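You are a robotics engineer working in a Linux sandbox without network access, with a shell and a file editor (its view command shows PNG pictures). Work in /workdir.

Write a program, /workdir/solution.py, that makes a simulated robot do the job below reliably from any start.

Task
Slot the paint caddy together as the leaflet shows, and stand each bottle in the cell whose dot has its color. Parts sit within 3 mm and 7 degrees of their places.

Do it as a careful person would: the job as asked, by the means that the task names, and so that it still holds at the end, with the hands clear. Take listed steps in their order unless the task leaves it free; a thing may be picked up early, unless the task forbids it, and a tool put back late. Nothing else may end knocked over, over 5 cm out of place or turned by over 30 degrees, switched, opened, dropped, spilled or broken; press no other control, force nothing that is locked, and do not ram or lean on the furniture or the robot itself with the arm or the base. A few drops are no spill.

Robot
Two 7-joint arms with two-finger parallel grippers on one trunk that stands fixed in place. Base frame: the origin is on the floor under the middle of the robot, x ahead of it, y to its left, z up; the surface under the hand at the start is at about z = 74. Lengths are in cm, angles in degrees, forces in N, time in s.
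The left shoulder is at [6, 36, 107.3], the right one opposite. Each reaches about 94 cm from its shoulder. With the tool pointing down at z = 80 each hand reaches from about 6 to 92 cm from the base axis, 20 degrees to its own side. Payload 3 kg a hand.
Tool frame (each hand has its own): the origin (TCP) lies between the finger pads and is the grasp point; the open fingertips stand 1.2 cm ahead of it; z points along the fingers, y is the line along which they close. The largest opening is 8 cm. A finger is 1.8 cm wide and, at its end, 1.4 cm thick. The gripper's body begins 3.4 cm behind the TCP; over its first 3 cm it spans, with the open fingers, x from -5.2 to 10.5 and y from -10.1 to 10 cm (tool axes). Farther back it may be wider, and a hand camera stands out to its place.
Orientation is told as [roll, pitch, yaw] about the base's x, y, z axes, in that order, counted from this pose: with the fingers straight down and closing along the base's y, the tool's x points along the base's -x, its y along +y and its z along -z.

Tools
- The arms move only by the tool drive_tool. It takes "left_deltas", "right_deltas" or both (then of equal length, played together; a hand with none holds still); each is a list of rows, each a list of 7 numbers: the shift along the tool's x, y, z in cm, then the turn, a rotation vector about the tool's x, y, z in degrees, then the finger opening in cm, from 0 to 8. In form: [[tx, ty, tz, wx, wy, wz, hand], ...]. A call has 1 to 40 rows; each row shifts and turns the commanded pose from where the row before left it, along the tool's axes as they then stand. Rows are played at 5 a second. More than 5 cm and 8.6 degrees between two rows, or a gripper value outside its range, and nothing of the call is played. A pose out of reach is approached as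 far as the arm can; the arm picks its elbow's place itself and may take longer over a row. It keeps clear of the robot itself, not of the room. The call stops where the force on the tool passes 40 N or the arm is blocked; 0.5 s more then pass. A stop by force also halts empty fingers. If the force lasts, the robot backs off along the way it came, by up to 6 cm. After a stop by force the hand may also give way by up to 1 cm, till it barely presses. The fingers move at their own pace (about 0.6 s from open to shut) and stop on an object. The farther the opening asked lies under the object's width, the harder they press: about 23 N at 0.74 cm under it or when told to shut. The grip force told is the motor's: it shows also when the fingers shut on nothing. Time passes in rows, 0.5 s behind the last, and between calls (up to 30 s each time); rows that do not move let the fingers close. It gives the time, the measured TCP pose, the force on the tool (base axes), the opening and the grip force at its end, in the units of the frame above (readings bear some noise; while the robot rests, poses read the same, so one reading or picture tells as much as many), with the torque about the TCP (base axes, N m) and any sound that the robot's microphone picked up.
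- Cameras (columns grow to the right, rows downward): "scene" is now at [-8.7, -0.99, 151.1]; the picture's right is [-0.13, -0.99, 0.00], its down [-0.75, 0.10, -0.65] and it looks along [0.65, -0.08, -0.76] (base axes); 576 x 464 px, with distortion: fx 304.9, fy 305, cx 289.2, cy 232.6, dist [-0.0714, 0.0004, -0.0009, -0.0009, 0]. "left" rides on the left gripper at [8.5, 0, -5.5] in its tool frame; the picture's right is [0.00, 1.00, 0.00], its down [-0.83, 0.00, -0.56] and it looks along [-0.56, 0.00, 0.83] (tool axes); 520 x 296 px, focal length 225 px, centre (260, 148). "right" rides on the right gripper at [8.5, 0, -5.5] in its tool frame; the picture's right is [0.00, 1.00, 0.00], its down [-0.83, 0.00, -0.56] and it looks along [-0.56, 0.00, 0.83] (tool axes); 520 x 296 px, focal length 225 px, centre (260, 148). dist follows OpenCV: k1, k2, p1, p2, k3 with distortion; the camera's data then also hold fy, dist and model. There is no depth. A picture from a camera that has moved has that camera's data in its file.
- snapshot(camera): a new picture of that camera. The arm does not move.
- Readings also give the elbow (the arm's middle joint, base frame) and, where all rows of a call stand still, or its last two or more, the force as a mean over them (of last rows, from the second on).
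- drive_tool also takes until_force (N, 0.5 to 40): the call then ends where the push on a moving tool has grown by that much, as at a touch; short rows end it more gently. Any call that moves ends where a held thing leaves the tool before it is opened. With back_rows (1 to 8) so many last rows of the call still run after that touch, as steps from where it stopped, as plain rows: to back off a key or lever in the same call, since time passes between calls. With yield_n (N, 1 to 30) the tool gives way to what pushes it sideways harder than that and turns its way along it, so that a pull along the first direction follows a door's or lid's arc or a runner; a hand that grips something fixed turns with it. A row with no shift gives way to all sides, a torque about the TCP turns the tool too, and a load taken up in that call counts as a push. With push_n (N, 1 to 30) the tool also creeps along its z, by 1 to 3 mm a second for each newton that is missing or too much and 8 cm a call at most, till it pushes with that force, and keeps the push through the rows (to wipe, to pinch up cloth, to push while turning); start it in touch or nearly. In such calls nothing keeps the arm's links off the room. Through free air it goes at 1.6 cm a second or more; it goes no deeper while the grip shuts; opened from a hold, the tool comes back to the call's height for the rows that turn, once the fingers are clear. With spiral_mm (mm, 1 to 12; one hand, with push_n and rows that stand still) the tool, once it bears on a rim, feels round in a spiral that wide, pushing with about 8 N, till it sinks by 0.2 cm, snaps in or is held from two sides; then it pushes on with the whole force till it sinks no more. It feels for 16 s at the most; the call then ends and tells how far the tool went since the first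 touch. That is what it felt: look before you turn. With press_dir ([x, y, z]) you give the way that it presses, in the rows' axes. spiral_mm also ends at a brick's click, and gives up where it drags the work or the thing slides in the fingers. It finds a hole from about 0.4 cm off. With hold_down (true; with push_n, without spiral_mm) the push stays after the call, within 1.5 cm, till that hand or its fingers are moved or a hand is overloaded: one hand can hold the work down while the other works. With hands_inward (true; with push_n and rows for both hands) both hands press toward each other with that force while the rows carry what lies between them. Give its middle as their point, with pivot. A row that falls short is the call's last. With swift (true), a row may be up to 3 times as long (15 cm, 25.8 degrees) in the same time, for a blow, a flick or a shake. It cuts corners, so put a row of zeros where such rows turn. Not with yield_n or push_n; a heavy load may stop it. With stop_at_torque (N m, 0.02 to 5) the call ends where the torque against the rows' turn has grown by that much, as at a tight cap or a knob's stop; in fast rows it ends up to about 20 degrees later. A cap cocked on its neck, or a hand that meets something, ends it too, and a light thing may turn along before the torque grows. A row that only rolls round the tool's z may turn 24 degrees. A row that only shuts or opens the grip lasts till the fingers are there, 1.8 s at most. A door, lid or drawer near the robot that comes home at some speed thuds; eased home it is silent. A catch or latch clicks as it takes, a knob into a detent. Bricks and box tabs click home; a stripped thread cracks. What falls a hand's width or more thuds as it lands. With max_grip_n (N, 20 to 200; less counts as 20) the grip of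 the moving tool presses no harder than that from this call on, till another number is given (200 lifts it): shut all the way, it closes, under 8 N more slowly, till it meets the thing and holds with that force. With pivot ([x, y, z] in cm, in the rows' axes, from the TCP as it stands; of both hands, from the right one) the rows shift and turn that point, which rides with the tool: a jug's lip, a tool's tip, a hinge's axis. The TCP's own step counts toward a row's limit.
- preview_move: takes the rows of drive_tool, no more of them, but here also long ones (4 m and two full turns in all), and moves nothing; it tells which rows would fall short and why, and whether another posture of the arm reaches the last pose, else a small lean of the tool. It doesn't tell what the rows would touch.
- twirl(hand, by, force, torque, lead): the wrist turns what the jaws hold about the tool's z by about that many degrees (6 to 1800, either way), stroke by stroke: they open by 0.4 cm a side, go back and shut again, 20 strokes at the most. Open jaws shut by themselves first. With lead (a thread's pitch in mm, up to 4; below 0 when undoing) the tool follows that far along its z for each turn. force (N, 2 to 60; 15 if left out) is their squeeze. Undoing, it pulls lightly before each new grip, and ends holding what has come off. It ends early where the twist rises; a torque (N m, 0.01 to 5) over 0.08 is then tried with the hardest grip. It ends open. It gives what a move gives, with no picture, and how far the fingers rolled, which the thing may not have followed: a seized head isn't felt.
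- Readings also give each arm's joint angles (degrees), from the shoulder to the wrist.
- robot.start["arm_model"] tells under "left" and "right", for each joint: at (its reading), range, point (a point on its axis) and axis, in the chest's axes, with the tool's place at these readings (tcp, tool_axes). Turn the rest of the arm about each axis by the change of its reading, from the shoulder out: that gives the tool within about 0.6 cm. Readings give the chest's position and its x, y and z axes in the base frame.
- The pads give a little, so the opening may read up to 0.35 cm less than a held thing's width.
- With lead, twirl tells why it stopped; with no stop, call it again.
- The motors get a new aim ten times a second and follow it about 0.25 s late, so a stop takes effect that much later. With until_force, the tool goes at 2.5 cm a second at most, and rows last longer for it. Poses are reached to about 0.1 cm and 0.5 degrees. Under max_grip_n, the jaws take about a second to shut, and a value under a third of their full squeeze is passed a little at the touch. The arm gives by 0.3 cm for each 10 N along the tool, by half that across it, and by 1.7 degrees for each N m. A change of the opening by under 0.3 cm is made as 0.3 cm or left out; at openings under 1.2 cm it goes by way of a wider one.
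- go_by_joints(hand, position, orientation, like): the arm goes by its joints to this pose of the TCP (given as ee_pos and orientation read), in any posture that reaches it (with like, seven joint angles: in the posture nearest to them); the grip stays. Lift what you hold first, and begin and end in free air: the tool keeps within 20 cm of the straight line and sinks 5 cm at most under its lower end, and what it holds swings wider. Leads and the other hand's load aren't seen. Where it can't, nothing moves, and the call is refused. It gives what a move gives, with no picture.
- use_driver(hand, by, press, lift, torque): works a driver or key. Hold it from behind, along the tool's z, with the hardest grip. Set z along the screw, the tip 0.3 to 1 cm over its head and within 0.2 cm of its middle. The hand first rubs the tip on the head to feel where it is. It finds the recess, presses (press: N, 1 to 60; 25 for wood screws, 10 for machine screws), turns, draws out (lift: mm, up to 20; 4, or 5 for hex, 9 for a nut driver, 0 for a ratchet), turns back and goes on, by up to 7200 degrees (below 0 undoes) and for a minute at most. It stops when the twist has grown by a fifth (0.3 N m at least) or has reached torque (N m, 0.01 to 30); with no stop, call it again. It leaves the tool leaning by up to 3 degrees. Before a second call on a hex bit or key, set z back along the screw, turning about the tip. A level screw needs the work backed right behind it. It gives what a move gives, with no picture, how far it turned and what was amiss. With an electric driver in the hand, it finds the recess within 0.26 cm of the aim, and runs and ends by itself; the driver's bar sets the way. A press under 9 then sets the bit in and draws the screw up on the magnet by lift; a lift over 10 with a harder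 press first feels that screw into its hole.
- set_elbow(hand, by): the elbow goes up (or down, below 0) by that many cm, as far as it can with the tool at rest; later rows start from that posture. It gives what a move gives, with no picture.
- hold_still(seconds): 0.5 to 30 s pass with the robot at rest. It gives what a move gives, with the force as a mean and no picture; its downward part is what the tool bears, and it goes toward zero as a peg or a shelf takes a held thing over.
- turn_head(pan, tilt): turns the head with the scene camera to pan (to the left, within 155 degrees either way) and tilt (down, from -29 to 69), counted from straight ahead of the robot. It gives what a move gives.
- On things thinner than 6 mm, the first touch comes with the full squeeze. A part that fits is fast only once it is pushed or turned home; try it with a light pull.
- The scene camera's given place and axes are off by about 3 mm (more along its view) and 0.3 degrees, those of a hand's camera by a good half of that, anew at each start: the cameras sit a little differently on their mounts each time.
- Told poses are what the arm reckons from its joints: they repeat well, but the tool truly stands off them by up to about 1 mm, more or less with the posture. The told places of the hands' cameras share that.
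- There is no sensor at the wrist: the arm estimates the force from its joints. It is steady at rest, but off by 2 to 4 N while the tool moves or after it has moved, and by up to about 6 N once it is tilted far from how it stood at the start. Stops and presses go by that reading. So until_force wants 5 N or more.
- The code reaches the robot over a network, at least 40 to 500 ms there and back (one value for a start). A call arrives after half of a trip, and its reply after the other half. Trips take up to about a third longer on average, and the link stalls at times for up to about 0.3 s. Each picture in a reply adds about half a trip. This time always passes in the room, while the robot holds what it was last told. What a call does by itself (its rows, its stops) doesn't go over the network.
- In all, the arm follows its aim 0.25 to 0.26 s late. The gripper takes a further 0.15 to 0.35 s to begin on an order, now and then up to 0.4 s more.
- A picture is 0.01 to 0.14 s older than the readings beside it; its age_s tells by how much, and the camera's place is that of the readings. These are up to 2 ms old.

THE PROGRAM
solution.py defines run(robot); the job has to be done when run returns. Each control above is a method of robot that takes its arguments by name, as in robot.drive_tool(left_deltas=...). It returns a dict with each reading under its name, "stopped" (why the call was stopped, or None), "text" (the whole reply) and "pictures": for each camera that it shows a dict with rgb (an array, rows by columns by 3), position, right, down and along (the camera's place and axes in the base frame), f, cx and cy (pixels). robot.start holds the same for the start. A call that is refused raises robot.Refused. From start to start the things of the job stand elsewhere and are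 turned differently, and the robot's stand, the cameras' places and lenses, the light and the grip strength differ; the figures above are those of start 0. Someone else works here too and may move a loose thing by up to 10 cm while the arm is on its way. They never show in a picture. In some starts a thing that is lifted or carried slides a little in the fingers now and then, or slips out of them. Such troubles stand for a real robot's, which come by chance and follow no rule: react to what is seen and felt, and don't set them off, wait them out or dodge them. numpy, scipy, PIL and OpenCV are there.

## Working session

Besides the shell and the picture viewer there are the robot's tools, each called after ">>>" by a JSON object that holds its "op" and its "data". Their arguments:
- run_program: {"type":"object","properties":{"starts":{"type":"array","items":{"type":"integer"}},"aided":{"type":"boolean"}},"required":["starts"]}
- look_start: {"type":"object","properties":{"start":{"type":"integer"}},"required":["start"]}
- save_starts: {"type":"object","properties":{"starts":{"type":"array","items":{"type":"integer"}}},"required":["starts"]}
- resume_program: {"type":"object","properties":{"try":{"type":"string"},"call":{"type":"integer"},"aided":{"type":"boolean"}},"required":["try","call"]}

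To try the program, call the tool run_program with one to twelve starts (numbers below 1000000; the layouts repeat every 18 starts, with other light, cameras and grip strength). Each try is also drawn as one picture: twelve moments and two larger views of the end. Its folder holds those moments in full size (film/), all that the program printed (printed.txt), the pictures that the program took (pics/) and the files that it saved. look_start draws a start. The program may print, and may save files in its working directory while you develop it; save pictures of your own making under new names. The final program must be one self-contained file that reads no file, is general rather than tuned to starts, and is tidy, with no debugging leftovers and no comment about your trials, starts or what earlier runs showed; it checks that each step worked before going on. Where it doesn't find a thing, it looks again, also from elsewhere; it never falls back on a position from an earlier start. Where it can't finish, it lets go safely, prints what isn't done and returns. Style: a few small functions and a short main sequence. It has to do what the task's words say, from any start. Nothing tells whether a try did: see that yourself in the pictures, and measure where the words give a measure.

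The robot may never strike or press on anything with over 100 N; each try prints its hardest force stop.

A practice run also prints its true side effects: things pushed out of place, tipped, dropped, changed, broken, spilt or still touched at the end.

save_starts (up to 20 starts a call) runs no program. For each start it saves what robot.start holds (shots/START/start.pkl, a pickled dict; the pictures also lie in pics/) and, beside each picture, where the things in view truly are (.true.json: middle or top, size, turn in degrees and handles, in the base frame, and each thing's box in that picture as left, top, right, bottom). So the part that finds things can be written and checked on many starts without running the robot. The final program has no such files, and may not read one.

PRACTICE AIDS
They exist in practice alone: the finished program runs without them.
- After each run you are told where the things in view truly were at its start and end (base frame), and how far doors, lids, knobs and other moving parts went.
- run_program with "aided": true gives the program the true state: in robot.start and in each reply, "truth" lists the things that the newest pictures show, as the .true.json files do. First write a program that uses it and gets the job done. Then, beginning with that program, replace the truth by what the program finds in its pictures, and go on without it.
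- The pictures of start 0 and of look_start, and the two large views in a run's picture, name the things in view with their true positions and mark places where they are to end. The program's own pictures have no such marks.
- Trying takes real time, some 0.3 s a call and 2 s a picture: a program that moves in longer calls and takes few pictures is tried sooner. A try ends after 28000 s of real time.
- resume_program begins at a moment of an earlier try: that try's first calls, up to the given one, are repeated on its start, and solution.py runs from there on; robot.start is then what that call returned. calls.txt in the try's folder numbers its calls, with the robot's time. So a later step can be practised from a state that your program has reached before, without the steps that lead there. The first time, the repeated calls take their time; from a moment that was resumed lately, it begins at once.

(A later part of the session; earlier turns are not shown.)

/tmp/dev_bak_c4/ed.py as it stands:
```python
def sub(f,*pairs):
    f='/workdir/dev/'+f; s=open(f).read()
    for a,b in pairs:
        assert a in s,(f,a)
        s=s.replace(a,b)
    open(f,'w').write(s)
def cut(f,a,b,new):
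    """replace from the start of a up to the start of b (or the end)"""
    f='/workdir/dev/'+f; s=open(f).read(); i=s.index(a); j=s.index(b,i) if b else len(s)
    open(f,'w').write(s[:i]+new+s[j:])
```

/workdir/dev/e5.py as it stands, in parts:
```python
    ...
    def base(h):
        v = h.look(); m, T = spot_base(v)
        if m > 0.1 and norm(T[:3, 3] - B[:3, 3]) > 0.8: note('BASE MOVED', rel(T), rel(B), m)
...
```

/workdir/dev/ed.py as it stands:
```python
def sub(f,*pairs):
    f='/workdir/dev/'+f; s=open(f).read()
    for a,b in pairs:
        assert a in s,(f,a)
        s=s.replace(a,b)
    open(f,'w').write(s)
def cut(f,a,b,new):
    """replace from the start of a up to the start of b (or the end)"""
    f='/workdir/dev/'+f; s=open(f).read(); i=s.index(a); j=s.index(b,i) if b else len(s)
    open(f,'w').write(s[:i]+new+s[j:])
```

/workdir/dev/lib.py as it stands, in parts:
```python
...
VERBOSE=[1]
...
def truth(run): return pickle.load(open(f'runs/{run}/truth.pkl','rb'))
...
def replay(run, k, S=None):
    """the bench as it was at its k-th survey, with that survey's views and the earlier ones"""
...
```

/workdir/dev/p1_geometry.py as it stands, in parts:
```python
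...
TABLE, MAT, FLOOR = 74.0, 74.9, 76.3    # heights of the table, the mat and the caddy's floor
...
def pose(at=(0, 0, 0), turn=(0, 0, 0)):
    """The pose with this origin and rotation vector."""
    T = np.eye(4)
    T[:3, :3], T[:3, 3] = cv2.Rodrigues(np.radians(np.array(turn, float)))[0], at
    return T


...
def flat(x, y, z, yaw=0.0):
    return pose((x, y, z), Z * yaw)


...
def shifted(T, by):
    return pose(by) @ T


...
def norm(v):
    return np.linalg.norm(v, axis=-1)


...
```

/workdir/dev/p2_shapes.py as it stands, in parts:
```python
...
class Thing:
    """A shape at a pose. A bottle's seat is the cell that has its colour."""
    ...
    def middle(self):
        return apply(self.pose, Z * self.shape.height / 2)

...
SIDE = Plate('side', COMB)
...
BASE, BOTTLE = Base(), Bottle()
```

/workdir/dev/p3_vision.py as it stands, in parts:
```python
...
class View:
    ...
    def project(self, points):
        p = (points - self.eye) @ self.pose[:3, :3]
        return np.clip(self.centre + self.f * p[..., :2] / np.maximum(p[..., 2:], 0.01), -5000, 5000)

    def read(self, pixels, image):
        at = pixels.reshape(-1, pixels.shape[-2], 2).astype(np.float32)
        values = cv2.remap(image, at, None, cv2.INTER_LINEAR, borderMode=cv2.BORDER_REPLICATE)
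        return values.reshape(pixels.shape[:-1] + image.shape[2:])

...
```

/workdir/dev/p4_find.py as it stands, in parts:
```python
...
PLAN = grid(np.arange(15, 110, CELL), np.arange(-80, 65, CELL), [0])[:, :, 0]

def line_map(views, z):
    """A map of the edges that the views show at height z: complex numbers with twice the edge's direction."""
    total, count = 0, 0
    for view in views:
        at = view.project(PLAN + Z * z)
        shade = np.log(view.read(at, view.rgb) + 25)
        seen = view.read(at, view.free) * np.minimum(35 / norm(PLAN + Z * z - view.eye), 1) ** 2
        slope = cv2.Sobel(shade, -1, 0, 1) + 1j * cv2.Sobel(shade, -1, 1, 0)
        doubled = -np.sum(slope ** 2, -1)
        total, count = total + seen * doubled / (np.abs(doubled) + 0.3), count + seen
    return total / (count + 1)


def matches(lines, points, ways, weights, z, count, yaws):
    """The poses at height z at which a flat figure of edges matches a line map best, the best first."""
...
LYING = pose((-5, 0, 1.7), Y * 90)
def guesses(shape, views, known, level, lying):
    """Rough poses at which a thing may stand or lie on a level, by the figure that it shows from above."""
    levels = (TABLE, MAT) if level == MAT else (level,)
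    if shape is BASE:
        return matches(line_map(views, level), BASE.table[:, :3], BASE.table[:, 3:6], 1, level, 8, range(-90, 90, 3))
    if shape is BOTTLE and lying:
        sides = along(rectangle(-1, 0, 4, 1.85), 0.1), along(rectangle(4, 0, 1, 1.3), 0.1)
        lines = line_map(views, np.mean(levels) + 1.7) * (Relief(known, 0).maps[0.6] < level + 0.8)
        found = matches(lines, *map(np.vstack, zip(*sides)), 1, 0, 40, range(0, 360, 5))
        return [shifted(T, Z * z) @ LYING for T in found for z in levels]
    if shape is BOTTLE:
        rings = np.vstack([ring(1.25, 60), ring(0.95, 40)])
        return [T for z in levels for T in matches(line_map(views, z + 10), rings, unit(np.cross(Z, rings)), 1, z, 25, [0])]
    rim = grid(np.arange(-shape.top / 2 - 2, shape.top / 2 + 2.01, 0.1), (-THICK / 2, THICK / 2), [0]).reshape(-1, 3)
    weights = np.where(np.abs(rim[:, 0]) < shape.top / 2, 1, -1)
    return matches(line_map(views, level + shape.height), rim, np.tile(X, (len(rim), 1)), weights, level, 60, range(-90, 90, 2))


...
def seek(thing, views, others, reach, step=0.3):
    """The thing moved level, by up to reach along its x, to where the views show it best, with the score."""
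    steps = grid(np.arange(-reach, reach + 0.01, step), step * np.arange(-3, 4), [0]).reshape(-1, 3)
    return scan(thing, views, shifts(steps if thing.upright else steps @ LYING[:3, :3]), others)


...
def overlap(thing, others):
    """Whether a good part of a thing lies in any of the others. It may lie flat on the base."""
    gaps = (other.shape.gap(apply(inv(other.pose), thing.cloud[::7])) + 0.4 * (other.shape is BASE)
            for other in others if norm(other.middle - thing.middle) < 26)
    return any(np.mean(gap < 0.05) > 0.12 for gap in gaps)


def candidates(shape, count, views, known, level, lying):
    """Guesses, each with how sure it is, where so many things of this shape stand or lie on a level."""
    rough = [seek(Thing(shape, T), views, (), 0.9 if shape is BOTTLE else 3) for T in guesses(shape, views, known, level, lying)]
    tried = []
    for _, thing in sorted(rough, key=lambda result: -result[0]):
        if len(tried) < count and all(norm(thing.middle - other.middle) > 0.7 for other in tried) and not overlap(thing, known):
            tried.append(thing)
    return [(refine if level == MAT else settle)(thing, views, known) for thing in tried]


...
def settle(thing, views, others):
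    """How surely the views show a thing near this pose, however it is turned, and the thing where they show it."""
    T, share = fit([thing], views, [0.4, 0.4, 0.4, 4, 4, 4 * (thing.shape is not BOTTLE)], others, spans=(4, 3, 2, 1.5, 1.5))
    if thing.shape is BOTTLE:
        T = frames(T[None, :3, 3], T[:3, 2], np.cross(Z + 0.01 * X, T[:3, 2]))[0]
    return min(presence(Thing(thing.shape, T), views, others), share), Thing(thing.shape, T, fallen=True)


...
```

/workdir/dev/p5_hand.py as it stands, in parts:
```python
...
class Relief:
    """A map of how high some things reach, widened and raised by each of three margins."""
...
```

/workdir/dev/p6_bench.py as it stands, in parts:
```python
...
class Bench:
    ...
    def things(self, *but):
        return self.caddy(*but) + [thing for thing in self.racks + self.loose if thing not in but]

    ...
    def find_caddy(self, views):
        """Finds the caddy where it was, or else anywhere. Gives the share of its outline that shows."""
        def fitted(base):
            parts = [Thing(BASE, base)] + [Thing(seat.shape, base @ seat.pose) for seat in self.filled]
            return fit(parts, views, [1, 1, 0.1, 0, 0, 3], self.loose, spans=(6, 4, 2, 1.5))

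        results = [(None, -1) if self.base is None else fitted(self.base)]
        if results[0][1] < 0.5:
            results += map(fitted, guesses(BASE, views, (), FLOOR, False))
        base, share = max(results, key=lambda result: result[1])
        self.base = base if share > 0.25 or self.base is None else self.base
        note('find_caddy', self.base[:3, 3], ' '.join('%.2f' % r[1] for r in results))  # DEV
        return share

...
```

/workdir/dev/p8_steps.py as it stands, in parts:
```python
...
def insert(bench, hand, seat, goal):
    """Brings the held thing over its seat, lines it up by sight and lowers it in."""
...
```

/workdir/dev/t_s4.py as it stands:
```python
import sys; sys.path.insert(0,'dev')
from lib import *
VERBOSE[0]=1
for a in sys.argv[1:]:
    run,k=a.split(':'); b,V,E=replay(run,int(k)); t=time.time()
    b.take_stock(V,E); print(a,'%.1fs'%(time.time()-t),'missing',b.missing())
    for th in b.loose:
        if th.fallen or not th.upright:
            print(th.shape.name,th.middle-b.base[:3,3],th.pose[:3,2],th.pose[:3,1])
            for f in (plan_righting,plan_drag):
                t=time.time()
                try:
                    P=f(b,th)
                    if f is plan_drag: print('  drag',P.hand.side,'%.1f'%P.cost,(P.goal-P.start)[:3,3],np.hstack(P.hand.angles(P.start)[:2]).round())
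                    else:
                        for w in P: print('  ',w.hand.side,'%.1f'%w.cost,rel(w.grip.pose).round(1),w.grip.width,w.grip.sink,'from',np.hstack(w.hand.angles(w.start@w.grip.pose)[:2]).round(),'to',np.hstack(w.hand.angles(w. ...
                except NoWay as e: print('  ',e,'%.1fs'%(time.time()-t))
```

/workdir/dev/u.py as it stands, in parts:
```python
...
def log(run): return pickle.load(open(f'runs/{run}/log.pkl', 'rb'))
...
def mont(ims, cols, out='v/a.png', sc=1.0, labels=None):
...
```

```bash
cd /workdir && python3 - <<'E'
import sys; sys.path.insert(0,'dev')
from lib import *
VERBOSE[0]=0
b,V,E=replay('018_start62',5)
b.loose=[t for t in b.loose]
c=np.array([70.2,-9.9,78.5]); ims=[]
G=guesses(BOTTLE,V,b.things(),FLOOR,True)
print([(i,Thing(BOTTLE,T).middle.round(1),T[:3,2].round(2)) for i,T in enumerate(G) if norm(Thing(BOTTLE,T).middle-c)<4])
print([(t['name'],t['centre'],t['tilt'],t.get('turn')) for t in b.truth.values() if 'blue' in t['name']][:1])
for v in V:
    u,w=v.project(c[None])[0].astype(int)
    im=np.pad(np.clip(v.rgb*(130/v.rgb.mean()),0,255).astype(np.uint8),((400,400),(400,400),(0,0)))
    if -20<u<540 and -20<w<316: ims.append(im[w+340:w+460,u+340:u+460])
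mont(ims,5,sc=2)
E
```

```text
[]
[('sealed blue acrylic bottle', [70.2, -9.9, 78.5], 84, None)]
```

View /workdir/v/a.png

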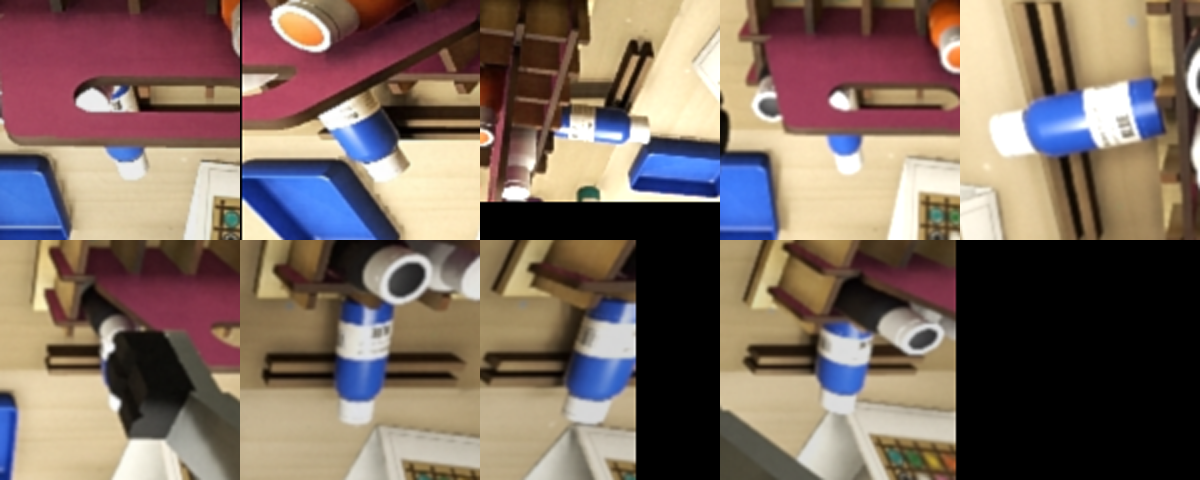

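```bash
cd /workdir && python3 - <<'E'
import sys; sys.path.insert(0,'dev')
from ed import *
cut('p4_find.py', "def line_map(views, z):", "        slope = cv2.Sobel(shade, -1, 0, 1)", '''def line_map(views, z, known):
    """A map of the edges at height z that no known thing covers: complex numbers with twice the edge's direction."""
    total, count, points = 0, 0, np.vstack([thing.cloud for thing in known] + [np.empty((0, 3))])
    for view in views:
        covered = np.zeros_like(view.free)
        columns, rows = np.clip(view.project(points[points[:, 2] > z]).round(), 0, np.subtract(covered.shape[::-1], 1)).astype(int).T
        covered[rows, columns] = 1
        at, free = view.project(PLAN + Z * z), np.uint8(view.free > cv2.dilate(covered, np.ones((5, 5))))
        shade = np.log(view.read(at, view.rgb) + 25)
        seen = view.read(at, free) * np.minimum(35 / norm(PLAN + Z * z - view.eye), 1) ** 2
''')
sub('p4_find.py',
("""        return matches(line_map(views, level), BASE.table[:, :3], BASE.table[:, 3:6], 1, level, 8, range(-90, 90, 3))
""", """        return matches(line_map(views, level, known), BASE.table[:, :3], BASE.table[:, 3:6], 1, FLOOR, 5, range(-90, 90, 3))
"""),
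("""        lines = line_map(views, np.mean(levels) + 1.7) * (Relief(known, 0).maps[0.6] < level + 0.8)
        found = matches(lines, *map(np.vstack, zip(*sides)), 1, 0, 40, range(0, 360, 5))
""", """        found = matches(line_map(views, np.mean(levels) + 1.7, known), *map(np.vstack, zip(*sides)), 1, 0, 40, range(0, 360, 5))
"""),
("line_map(views, z + 10)", "line_map(views, z + 10, known)"),
("line_map(views, level + shape.height)", "line_map(views, level + shape.height, known)"),
("rough = [seek(Thing(shape, T), views, (), 0.9", "rough = [seek(Thing(shape, T), views, known if level > MAT else (), 0.9"),
)
sub('p6_bench.py', ("results += map(fitted, guesses(BASE, views, (), FLOOR, False))", "results += [fitted(T) for level in (FLOOR, FLOOR + SIDE.height) for T in guesses(BASE, views, (), level, False)]"))
E
python3 dev/t_s4.py 018_start62:5 2>&1 | grep -v -E "^paints|^loose|caddy" | cut -c1-170
python3 - <<'E'
import sys; sys.path.insert(0,'dev')
from lib import *
for run,k in (('018_start68',4),('018_start68',3),('018_start78',11),('018_start62',10)):
    b,V,E=replay(run,k); print(len(b.filled),b.base[:3,3]); b.base=shifted(b.base,(3,6,0)); b.find_caddy(V)
E
```

```text
accept bottle 0.27 0.26 0.25
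accept bottle 0.24 0.23 0.22
accept bottle 0.41 0.38 0.32
  found bottle 0.41 [12.44 -4.27  2.14] [ 0.41 -0.26 -0.87] [ 0.53  0.85 -0.01] 
accept bottle *0.41 0.38 0.32 0.30
seats 0.58 0.54 0.54 0.51 0.53 0.55 0.58 0.67 0.60 0.75 0.57 0.86
018_start62:5 36.8s missing 0
bottle [-10.42 -47.5   -0.35] [-0.04 -1.    0.  ] [ 1.   -0.04 -0.  ]
   right 14.3 [ -1.2   0.    4.2 127.3   0.  127.3] 3.4 0.8 from [-0.  0.  0. 88.] to [ 0.  0. -0.  0.] 0.9s
   the bottle does not lie flat 0.0s
bottle [-16.45 -46.95  -0.49] [ 0.01 -1.   -0.  ] [ 1.    0.01 -0.  ]
   right 13.3 [ -0.4   0.    1.8 127.3   0.  127.3] 3.4 0.0 from [ 0.  0. -0. 90.] to [  0.   0.  -0. -30.] 1.0s
   the bottle does not lie flat 0.0s
bottle [12.29 -4.42  2.14] [ 0.41 -0.26 -0.87] [ 0.53  0.85 -0.01]
   right 12.7 [ -0.3   0.    4.1 113.3   0.  139.9] 3.4 0.0 from [ 43.  27.  -0. 135.] to [ 0. 12. -0.  0.] 0.6s
   the bottle does not lie flat 0.0s
18 [59.77 10.04 76.25]
find_caddy [62.77 16.04 76.25] 0.18 0.13 0.12 0.11 0.14 0.16 0.18 0.17 0.16 0.19 0.17
13 [59.51 10.06 76.38]
find_caddy [62.51 16.06 76.38] 0.15 0.13 0.13 0.11 0.14 0.12 0.14 0.13 0.15 0.13 0.16
19 [59.42 -9.97 76.26]
find_caddy [62.42 -3.97 76.26] 0.18 0.11 0.09 0.11 0.09 0.11 0.17 0.16 0.18 0.16 0.17
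12 [59.43 -5.16 76.38]
find_caddy [62.43  0.84 76.38] 0.14 0.11 0.10 0.11 0.12 0.11 0.14 0.14 0.14 0.15 0.14
```

```bash
cd /workdir && python3 - <<'E'
import sys; sys.path.insert(0,'dev')
from lib import *
VERBOSE[0]=0
b,V,E=replay('018_start62',5)
c=np.array([70.2,-9.9,78.5]); ims=[]
G=guesses(BOTTLE,V,b.things(),FLOOR,True)
print([(i,Thing(BOTTLE,T).middle.round(1),T[:3,2].round(2)) for i,T in enumerate(G) if norm(Thing(BOTTLE,T).middle-c)<4])
T=flat(70.2,-9.9,76.8,7)@LYING
s,t=settle(Thing(BOTTLE,T),V,b.things()); print(s,t.middle,t.pose[:3,2], overlap(t,b.things()))
def show(L,i0=180,j0=250): 
    L=L[i0:i0+200,j0:j0+220]
    h=np.dstack([(np.angle(L)%(2*np.pi))/2/np.pi*180,np.full(L.shape,255),np.clip(np.abs(L)*400,0,255)]).astype(np.uint8)
    return cv2.cvtColor(h,cv2.COLOR_HSV2RGB)
ims=[show(line_map(V,78,b.things())),show(line_map(V,78.5,b.things())),show(line_map(V,81.1,())),show(line_map(V,76.3,()))]
mont(ims,4,sc=1.6)
E
```

```text
[]
0.6941458103296757 [ 70.   -10.04  78.64] [0.98 0.14 0.1 ] False
```

View /workdir/v/a.png

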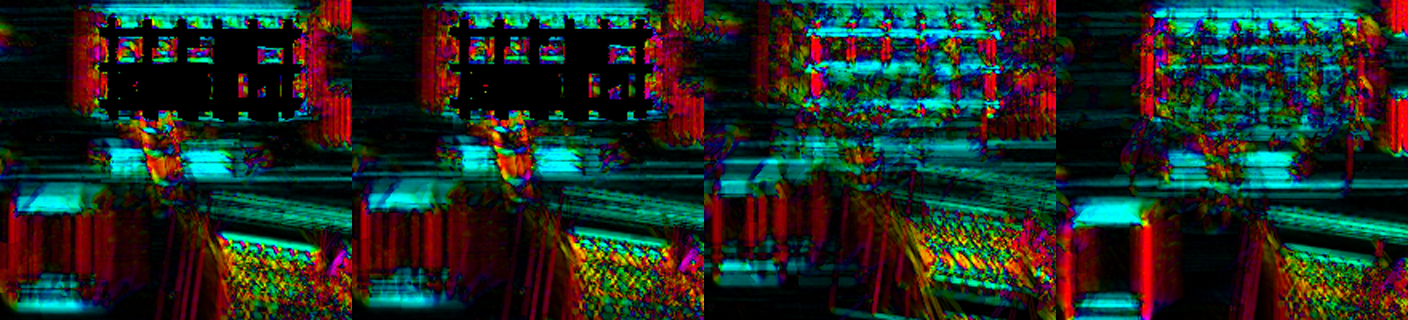

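```bash
cd /workdir; wc -l dev/p*.py; cat dev/p1_geometry.py dev/p2_shapes.py
```

```text
  109 dev/p1_geometry.py
  180 dev/p2_shapes.py
  140 dev/p3_vision.py
  226 dev/p4_find.py
  172 dev/p5_hand.py
  240 dev/p6_bench.py
  230 dev/p7_plan.py
  309 dev/p8_steps.py
 1606 total
"""Slots the paint caddy together and stands each bottle in the cell whose dot has its colour.

Lengths are in cm and angles in degrees. A pose is a 4 x 4 matrix in the robot's base frame.
"""
import itertools
from collections import Counter, namedtuple
from contextlib import suppress

import cv2
import numpy as np
from scipy.ndimage import maximum_filter1d
from scipy.optimize import linear_sum_assignment
from scipy.spatial import cKDTree
from scipy.spatial.transform import Rotation

TABLE, MAT, FLOOR = 74.0, 74.9, 76.3    # heights of the table, the mat and the caddy's floor
PITCH, THICK, GROOVE, NOTCH = 4.4, 0.6, 0.8, 2.4
SLOTS = PITCH * np.arange(2.5, -3, -1)
CELLS = [(x * PITCH, y * PITCH) for x in (0.5, -0.5) for y in (2, 1, 0, -1, -2)]
X, Y, Z = np.eye(3)


class Trouble(Exception):
    """A step did not work."""


class NoWay(Trouble):
    """No hand can do a step as things stand."""


# ---------------------------------------------------------------- geometry

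def pose(at=(0, 0, 0), turn=(0, 0, 0)):
    """The pose with this origin and rotation vector."""
    T = np.eye(4)
    T[:3, :3], T[:3, 3] = cv2.Rodrigues(np.radians(np.array(turn, float)))[0], at
    return T


def spin(axis, angle):
    return pose(turn=axis * angle)


def flat(x, y, z, yaw=0.0):
    return pose((x, y, z), Z * yaw)


def shifts(offsets):
    moves = np.tile(np.eye(4), (len(offsets), 1, 1))
    moves[:, :3, 3] = offsets
    return moves


def shifted(T, by):
    return pose(by) @ T


def apply(T, points):
    return np.asarray(points, float) @ T[:3, :3].T + T[:3, 3]


def turn_of(T):
    return Rotation.from_matrix(T[:3, :3]).as_rotvec(degrees=True)


def yaw_of(T):
    return np.degrees(np.arctan2(T[1, 0], T[0, 0]))


def norm(v):
    return np.linalg.norm(v, axis=-1)


def unit(v):
    return v / (norm(v)[..., None] + 1e-9)


def grid(*axes):
    return np.stack(np.meshgrid(*axes, indexing='ij'), -1)


def block(*spans, step=0.4):
    """Points that fill the box with these spans along x, y and z."""
    return grid(*(np.linspace(a, b, int(np.ceil(abs(b - a) / step)) + 1) for a, b in spans)).reshape(-1, 3)


def rectangle(x, y, half_x, half_y):
    return np.array([(x + i * half_x, y + j * half_y, 0) for i, j in ((-1, -1), (1, -1), (1, 1), (-1, 1))])


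def ring(radius, count, height=0.0):
    a = (np.arange(count) + 0.5) * 2 * np.pi / count
    return np.column_stack([radius * np.cos(a), radius * np.sin(a), np.full(count, height)])


def along(corners, step, margin=0.08):
    """Points on the sides of a closed outline, and each side's direction."""
    points, ways = [], []
    for a, b in zip(corners, np.roll(corners, -1, 0)):
        length = norm(b - a)
        count = max(1, int((length - 2 * margin) / step))
        share = (margin + (length - 2 * margin) * (np.arange(count) + 0.5) / count) / length
        points.append(a + share[:, None] * (b - a))
        ways.append(np.tile((b - a) / length, (count, 1)))
    return np.vstack(points), np.vstack(ways)


inv = np.linalg.inv
DOWN = spin(Y, 180)


# ---------------------------------------------------------------- the things of the job
# A shape has a cloud of points, a gap(points) that is negative inside it, and an outline(eye):
# one row for each piece of edge, made by edges().

def edges(points, ways, outs, tones):
    """Rows of an edge's place, its direction, a way across it and how it brightens that way (0: unknown)."""
    table = np.empty((len(points), 10))
    table[:, :3], table[:, 3:6], table[:, 6:9], table[:, 9] = points, ways, outs, tones
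    return table


def moved(T, table):
    return edges(apply(T, table[:, :3]), table[:, 3:6] @ T[:3, :3].T, table[:, 6:9] @ T[:3, :3].T, table[:, 9])


class Thing:
    """A shape at a pose. A bottle's seat is the cell that has its colour."""

    def __init__(self, shape, where, fallen=False):
        self.shape, self.pose, self.fallen, self.seat = shape, where, fallen, None

    @property
    def cloud(self):
        return apply(self.pose, self.shape.cloud)

    @property
    def middle(self):
        return apply(self.pose, Z * self.shape.height / 2)

    @property
    def upright(self):
        return self.pose[2, 2] > 0.9

    def hides(self, points, eye, margin):
        """Whether the lines of sight from eye to the points pass through this thing."""
        T = inv(self.pose)
        points, eye = apply(T, points), apply(T, eye)
        rays = eye - points + 1e-9
        walls = (self.shape.bounds[:, None] + np.array([-margin, margin])[:, None, None] - points) / rays
        enter, leave = np.maximum(walls.min(0).max(1), 0), np.minimum(walls.max(0).min(1), 1)
        hit = enter < leave
        if hit.any():
            shares = np.linspace(enter[hit], leave[hit], 16, axis=1)[..., None]
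            hit[hit] = self.shape.gap(points[hit, None] + shares * rays[hit, None]).min(1) < margin
        return hit


class Plate:
    """A flat part: x runs along it, y across it and z up from the middle of its lower edge."""
    pace = 1.0

    def __init__(self, name, *halves):
        loops = [np.array([(x, 0, z) for x, z in half + [(-x, z) for x, z in half[::-1]]], float) for half in halves]
        self.name, self.corners = name, loops[0]
        self.length, self.height = np.ptp(self.corners[:, 0]), self.corners[:, 2].max()
        self.bounds = np.array([self.corners.min(0) - Y * THICK / 2, self.corners.max(0) + Y * THICK / 2])
        self.points, self.ways = (np.vstack(column) for column in zip(*(along(loop, 0.3) for loop in loops)))
        self.outs = np.cross(Y, self.ways)
        self.top = np.ptp(self.corners[self.corners[:, 2] == self.height, 0])
        self.figure = self.points[::3] + Y * THICK / 2, self.ways[::3]
        ends = np.stack([self.corners, np.roll(self.corners, -1, 0)], 1) + Y * THICK / 2
        self.rims = ends[norm(ends[:, 1] - ends[:, 0]) > self.length / 3]
        mask = cv2.fillPoly(np.zeros((900, 1400), np.uint8), [self._pixels(loop) for loop in loops], 1)
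        self.distance = (cv2.distanceTransform(1 - mask, cv2.DIST_L2, 3) - cv2.distanceTransform(mask, cv2.DIST_L2, 3)) / 50
        cloud = np.vstack([block(*self.bounds.T, step=0.3), self.points + Y * THICK / 2, self.points - Y * THICK / 2])
        self.cloud = cloud[self.gap(cloud) < 0.03]

    @staticmethod
    def _pixels(points):
        return np.clip(points[..., ::2] * 50 + (700, 75), 0, (1399, 899)).round().astype(np.int32)

    def gap(self, points):
        column, row = np.moveaxis(self._pixels(points), -1, 0)
        return np.maximum(self.distance[row, column], np.abs(points[..., 1]) - THICK / 2)

    def outline(self, eye):
        """The cut rim is darker than whatever lies beside it, unless it faces up to the light."""
        rim, dark = np.sum(self.outs * unit(eye - self.points), 1) > 0.05, self.outs[:, 2] < 0.5
        tables = []
        for side in (Y, -Y):
            points = self.points + side * THICK / 2
            if side @ eye > THICK / 2:
                tables.append(edges(points, self.ways, -self.outs, rim & dark))
            else:
                tables.append(edges(points, self.ways, side, dark)[rim])
        ways = unit(np.roll(self.corners, -1, 0) - self.corners)
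        facing = np.sum(np.cross(Y, ways) * unit(eye - self.corners), 1) > 0.1
        folds = facing | np.roll(facing, 1)
        tables += [edges(self.corners + y * Y, Y, ways, 0)[folds] for y in (-0.16, -0.05, 0.05, 0.16)]
        return np.vstack(tables)


def notch(x, z, depth):
    """The corners of a notch with a bevelled mouth at height z, from left to right."""
    bevel = z + np.sign(depth) * 0.3
    return [(x - 0.5, z), (x - 0.35, bevel), (x - 0.35, z + depth),
            (x + 0.35, z + depth), (x + 0.35, bevel), (x + 0.5, z)]


COMB = [corner for x in SLOTS[2::-1] for corner in notch(x, 0, NOTCH)] + [(12.4, 0), (12.4, 4.6), (12.2, 4.8)]
DIVIDER = Plate('divider', [(5.9, 0), (5.9, 5.4), (5.72, 5.6)] + notch(PITCH, 5.6, -NOTCH)[::-1]
                + notch(0, 5.6, -NOTCH)[:2:-1])
SIDE = Plate('side', COMB)
HANDLE = Plate('handle', COMB + [(10.05, 4.8), (6.95, 13.8), (6.55, 14.35), (5.9, 14.6)],
               [(3.05, 13), (3.95, 12.63), (4.3, 11.75), (3.95, 10.87), (3.05, 10.5)])


class Base:
    """The caddy's base: its origin is the middle of its top, and its slots run along x."""
    name, height = 'base', 0.0
    bounds = np.array([(-6.6, -13, MAT - FLOOR), (6.6, 13, 0)])
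    cloud = block((-6.6, 6.6), (-13, 13), (0, 0), step=0.3)

    def __init__(self):
        shapes = [(rectangle(0, 0, 6.6, 13), 0.5, -1)] + [(rectangle(0, y, 5.95, 0.35), 0.3, 1) for y in SLOTS]
        shapes += [(ring(1.2, 16) + (x, y, 0), 1, 0) for x, y in CELLS]
        sides = [(*along(corners, step), tone) for corners, step, tone in shapes]
        self.table = np.vstack([edges(points, ways, np.cross(ways, Z), tone) for points, ways, tone in sides])

    def gap(self, points):
        return np.maximum(self.bounds[0] - points, points - self.bounds[1]).max(-1)

    def outline(self, eye):
        return self.table


class Rack:
    """Two rails on the mat, between which a plate stands until it is needed."""
    name, height = 'rack', 1.45

    def __init__(self, plate):
        self.plate, half = plate, min(0.3 * plate.length, 7.5) + 0.3
        self.bounds = np.array([(-half, -1.2, 0), (half, 1.2, self.height)])
        self.cloud = block((-half, half), (-1.2, 1.2), (self.height,) * 2, step=0.3)
        sides = [along(rectangle(0, y, half, 0.4) + Z * z, 0.3) for y in (-0.76, 0.76) for z in (0, self.height)]
        self.table = np.vstack([edges(points, ways, np.cross(ways, Z), 0) for points, ways in sides])

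    def gap(self, points):
        box = np.maximum(self.bounds[0] - points, points - self.bounds[1]).max(-1)
        return np.maximum(box, 0.55 - np.abs(points[..., 1]))

    def outline(self, eye):
        return self.table


class Bottle:
    """A paint bottle: z runs up its axis from its foot to its white cap."""
    name, height, pace = 'bottle', 10.0, 2.5
    bounds = np.array([(-1.7, -1.7, 0), (1.7, 1.7, 10)])

    def __init__(self):
        self.cloud = np.vstack([ring(self.radius(z), 28, z) for z in np.linspace(0, 10, 31)]
                               + [ring(r, 12, z) for r in (0.1, 0.5, 0.9) for z in (0, 10)])
        half = [(1.7, 0), (1.7, 7.2), (1.25, 8.1), (1.25, 10)]
        self.figure = along(np.array([(x, 0, z) for x, z in half + [(-x, z) for x, z in half[::-1]]]), 0.5)
        self.rims = np.array([[(1.7, 0, a), (1.7, 0, b)] for a, b in ((0, 7.2), (1.7, 4.35))])

    @staticmethod
    def radius(z):
        return np.interp(z, (7.2, 8.1), (1.7, 1.25))

    def gap(self, points):
        return np.maximum(norm(points[..., :2]) - self.radius(points[..., 2]), np.abs(points[..., 2] - 5) - 5)

    def outline(self, eye):
        circles = [ring(1.7, 32, 0.35), ring(1.7, 16, 1.7), ring(1.7, 16, 4.35),
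                   ring(1.25, 32, 8.15), ring(1.25, 40, 10), ring(0.95, 28, 10.05)]
        tables = [edges(points, np.cross(Z, points), points * (1, 1, 0), 0) for points in circles]
        heights = np.r_[0.5:7.1:0.3, 8.3:9.9:0.3]
        radii = self.radius(heights)
        for sign in (1, -1):
            a = np.arctan2(eye[1], eye[0]) + sign * np.arccos(radii / max(norm(eye[:2]), 1.7))
            outs = np.column_stack([np.cos(a), np.sin(a), 0 * a])
            tables.append(edges(outs * radii[:, None] + heights[:, None] * Z, Z, outs, 0))
        return np.vstack(tables)


BASE, BOTTLE = Base(), Bottle()
```

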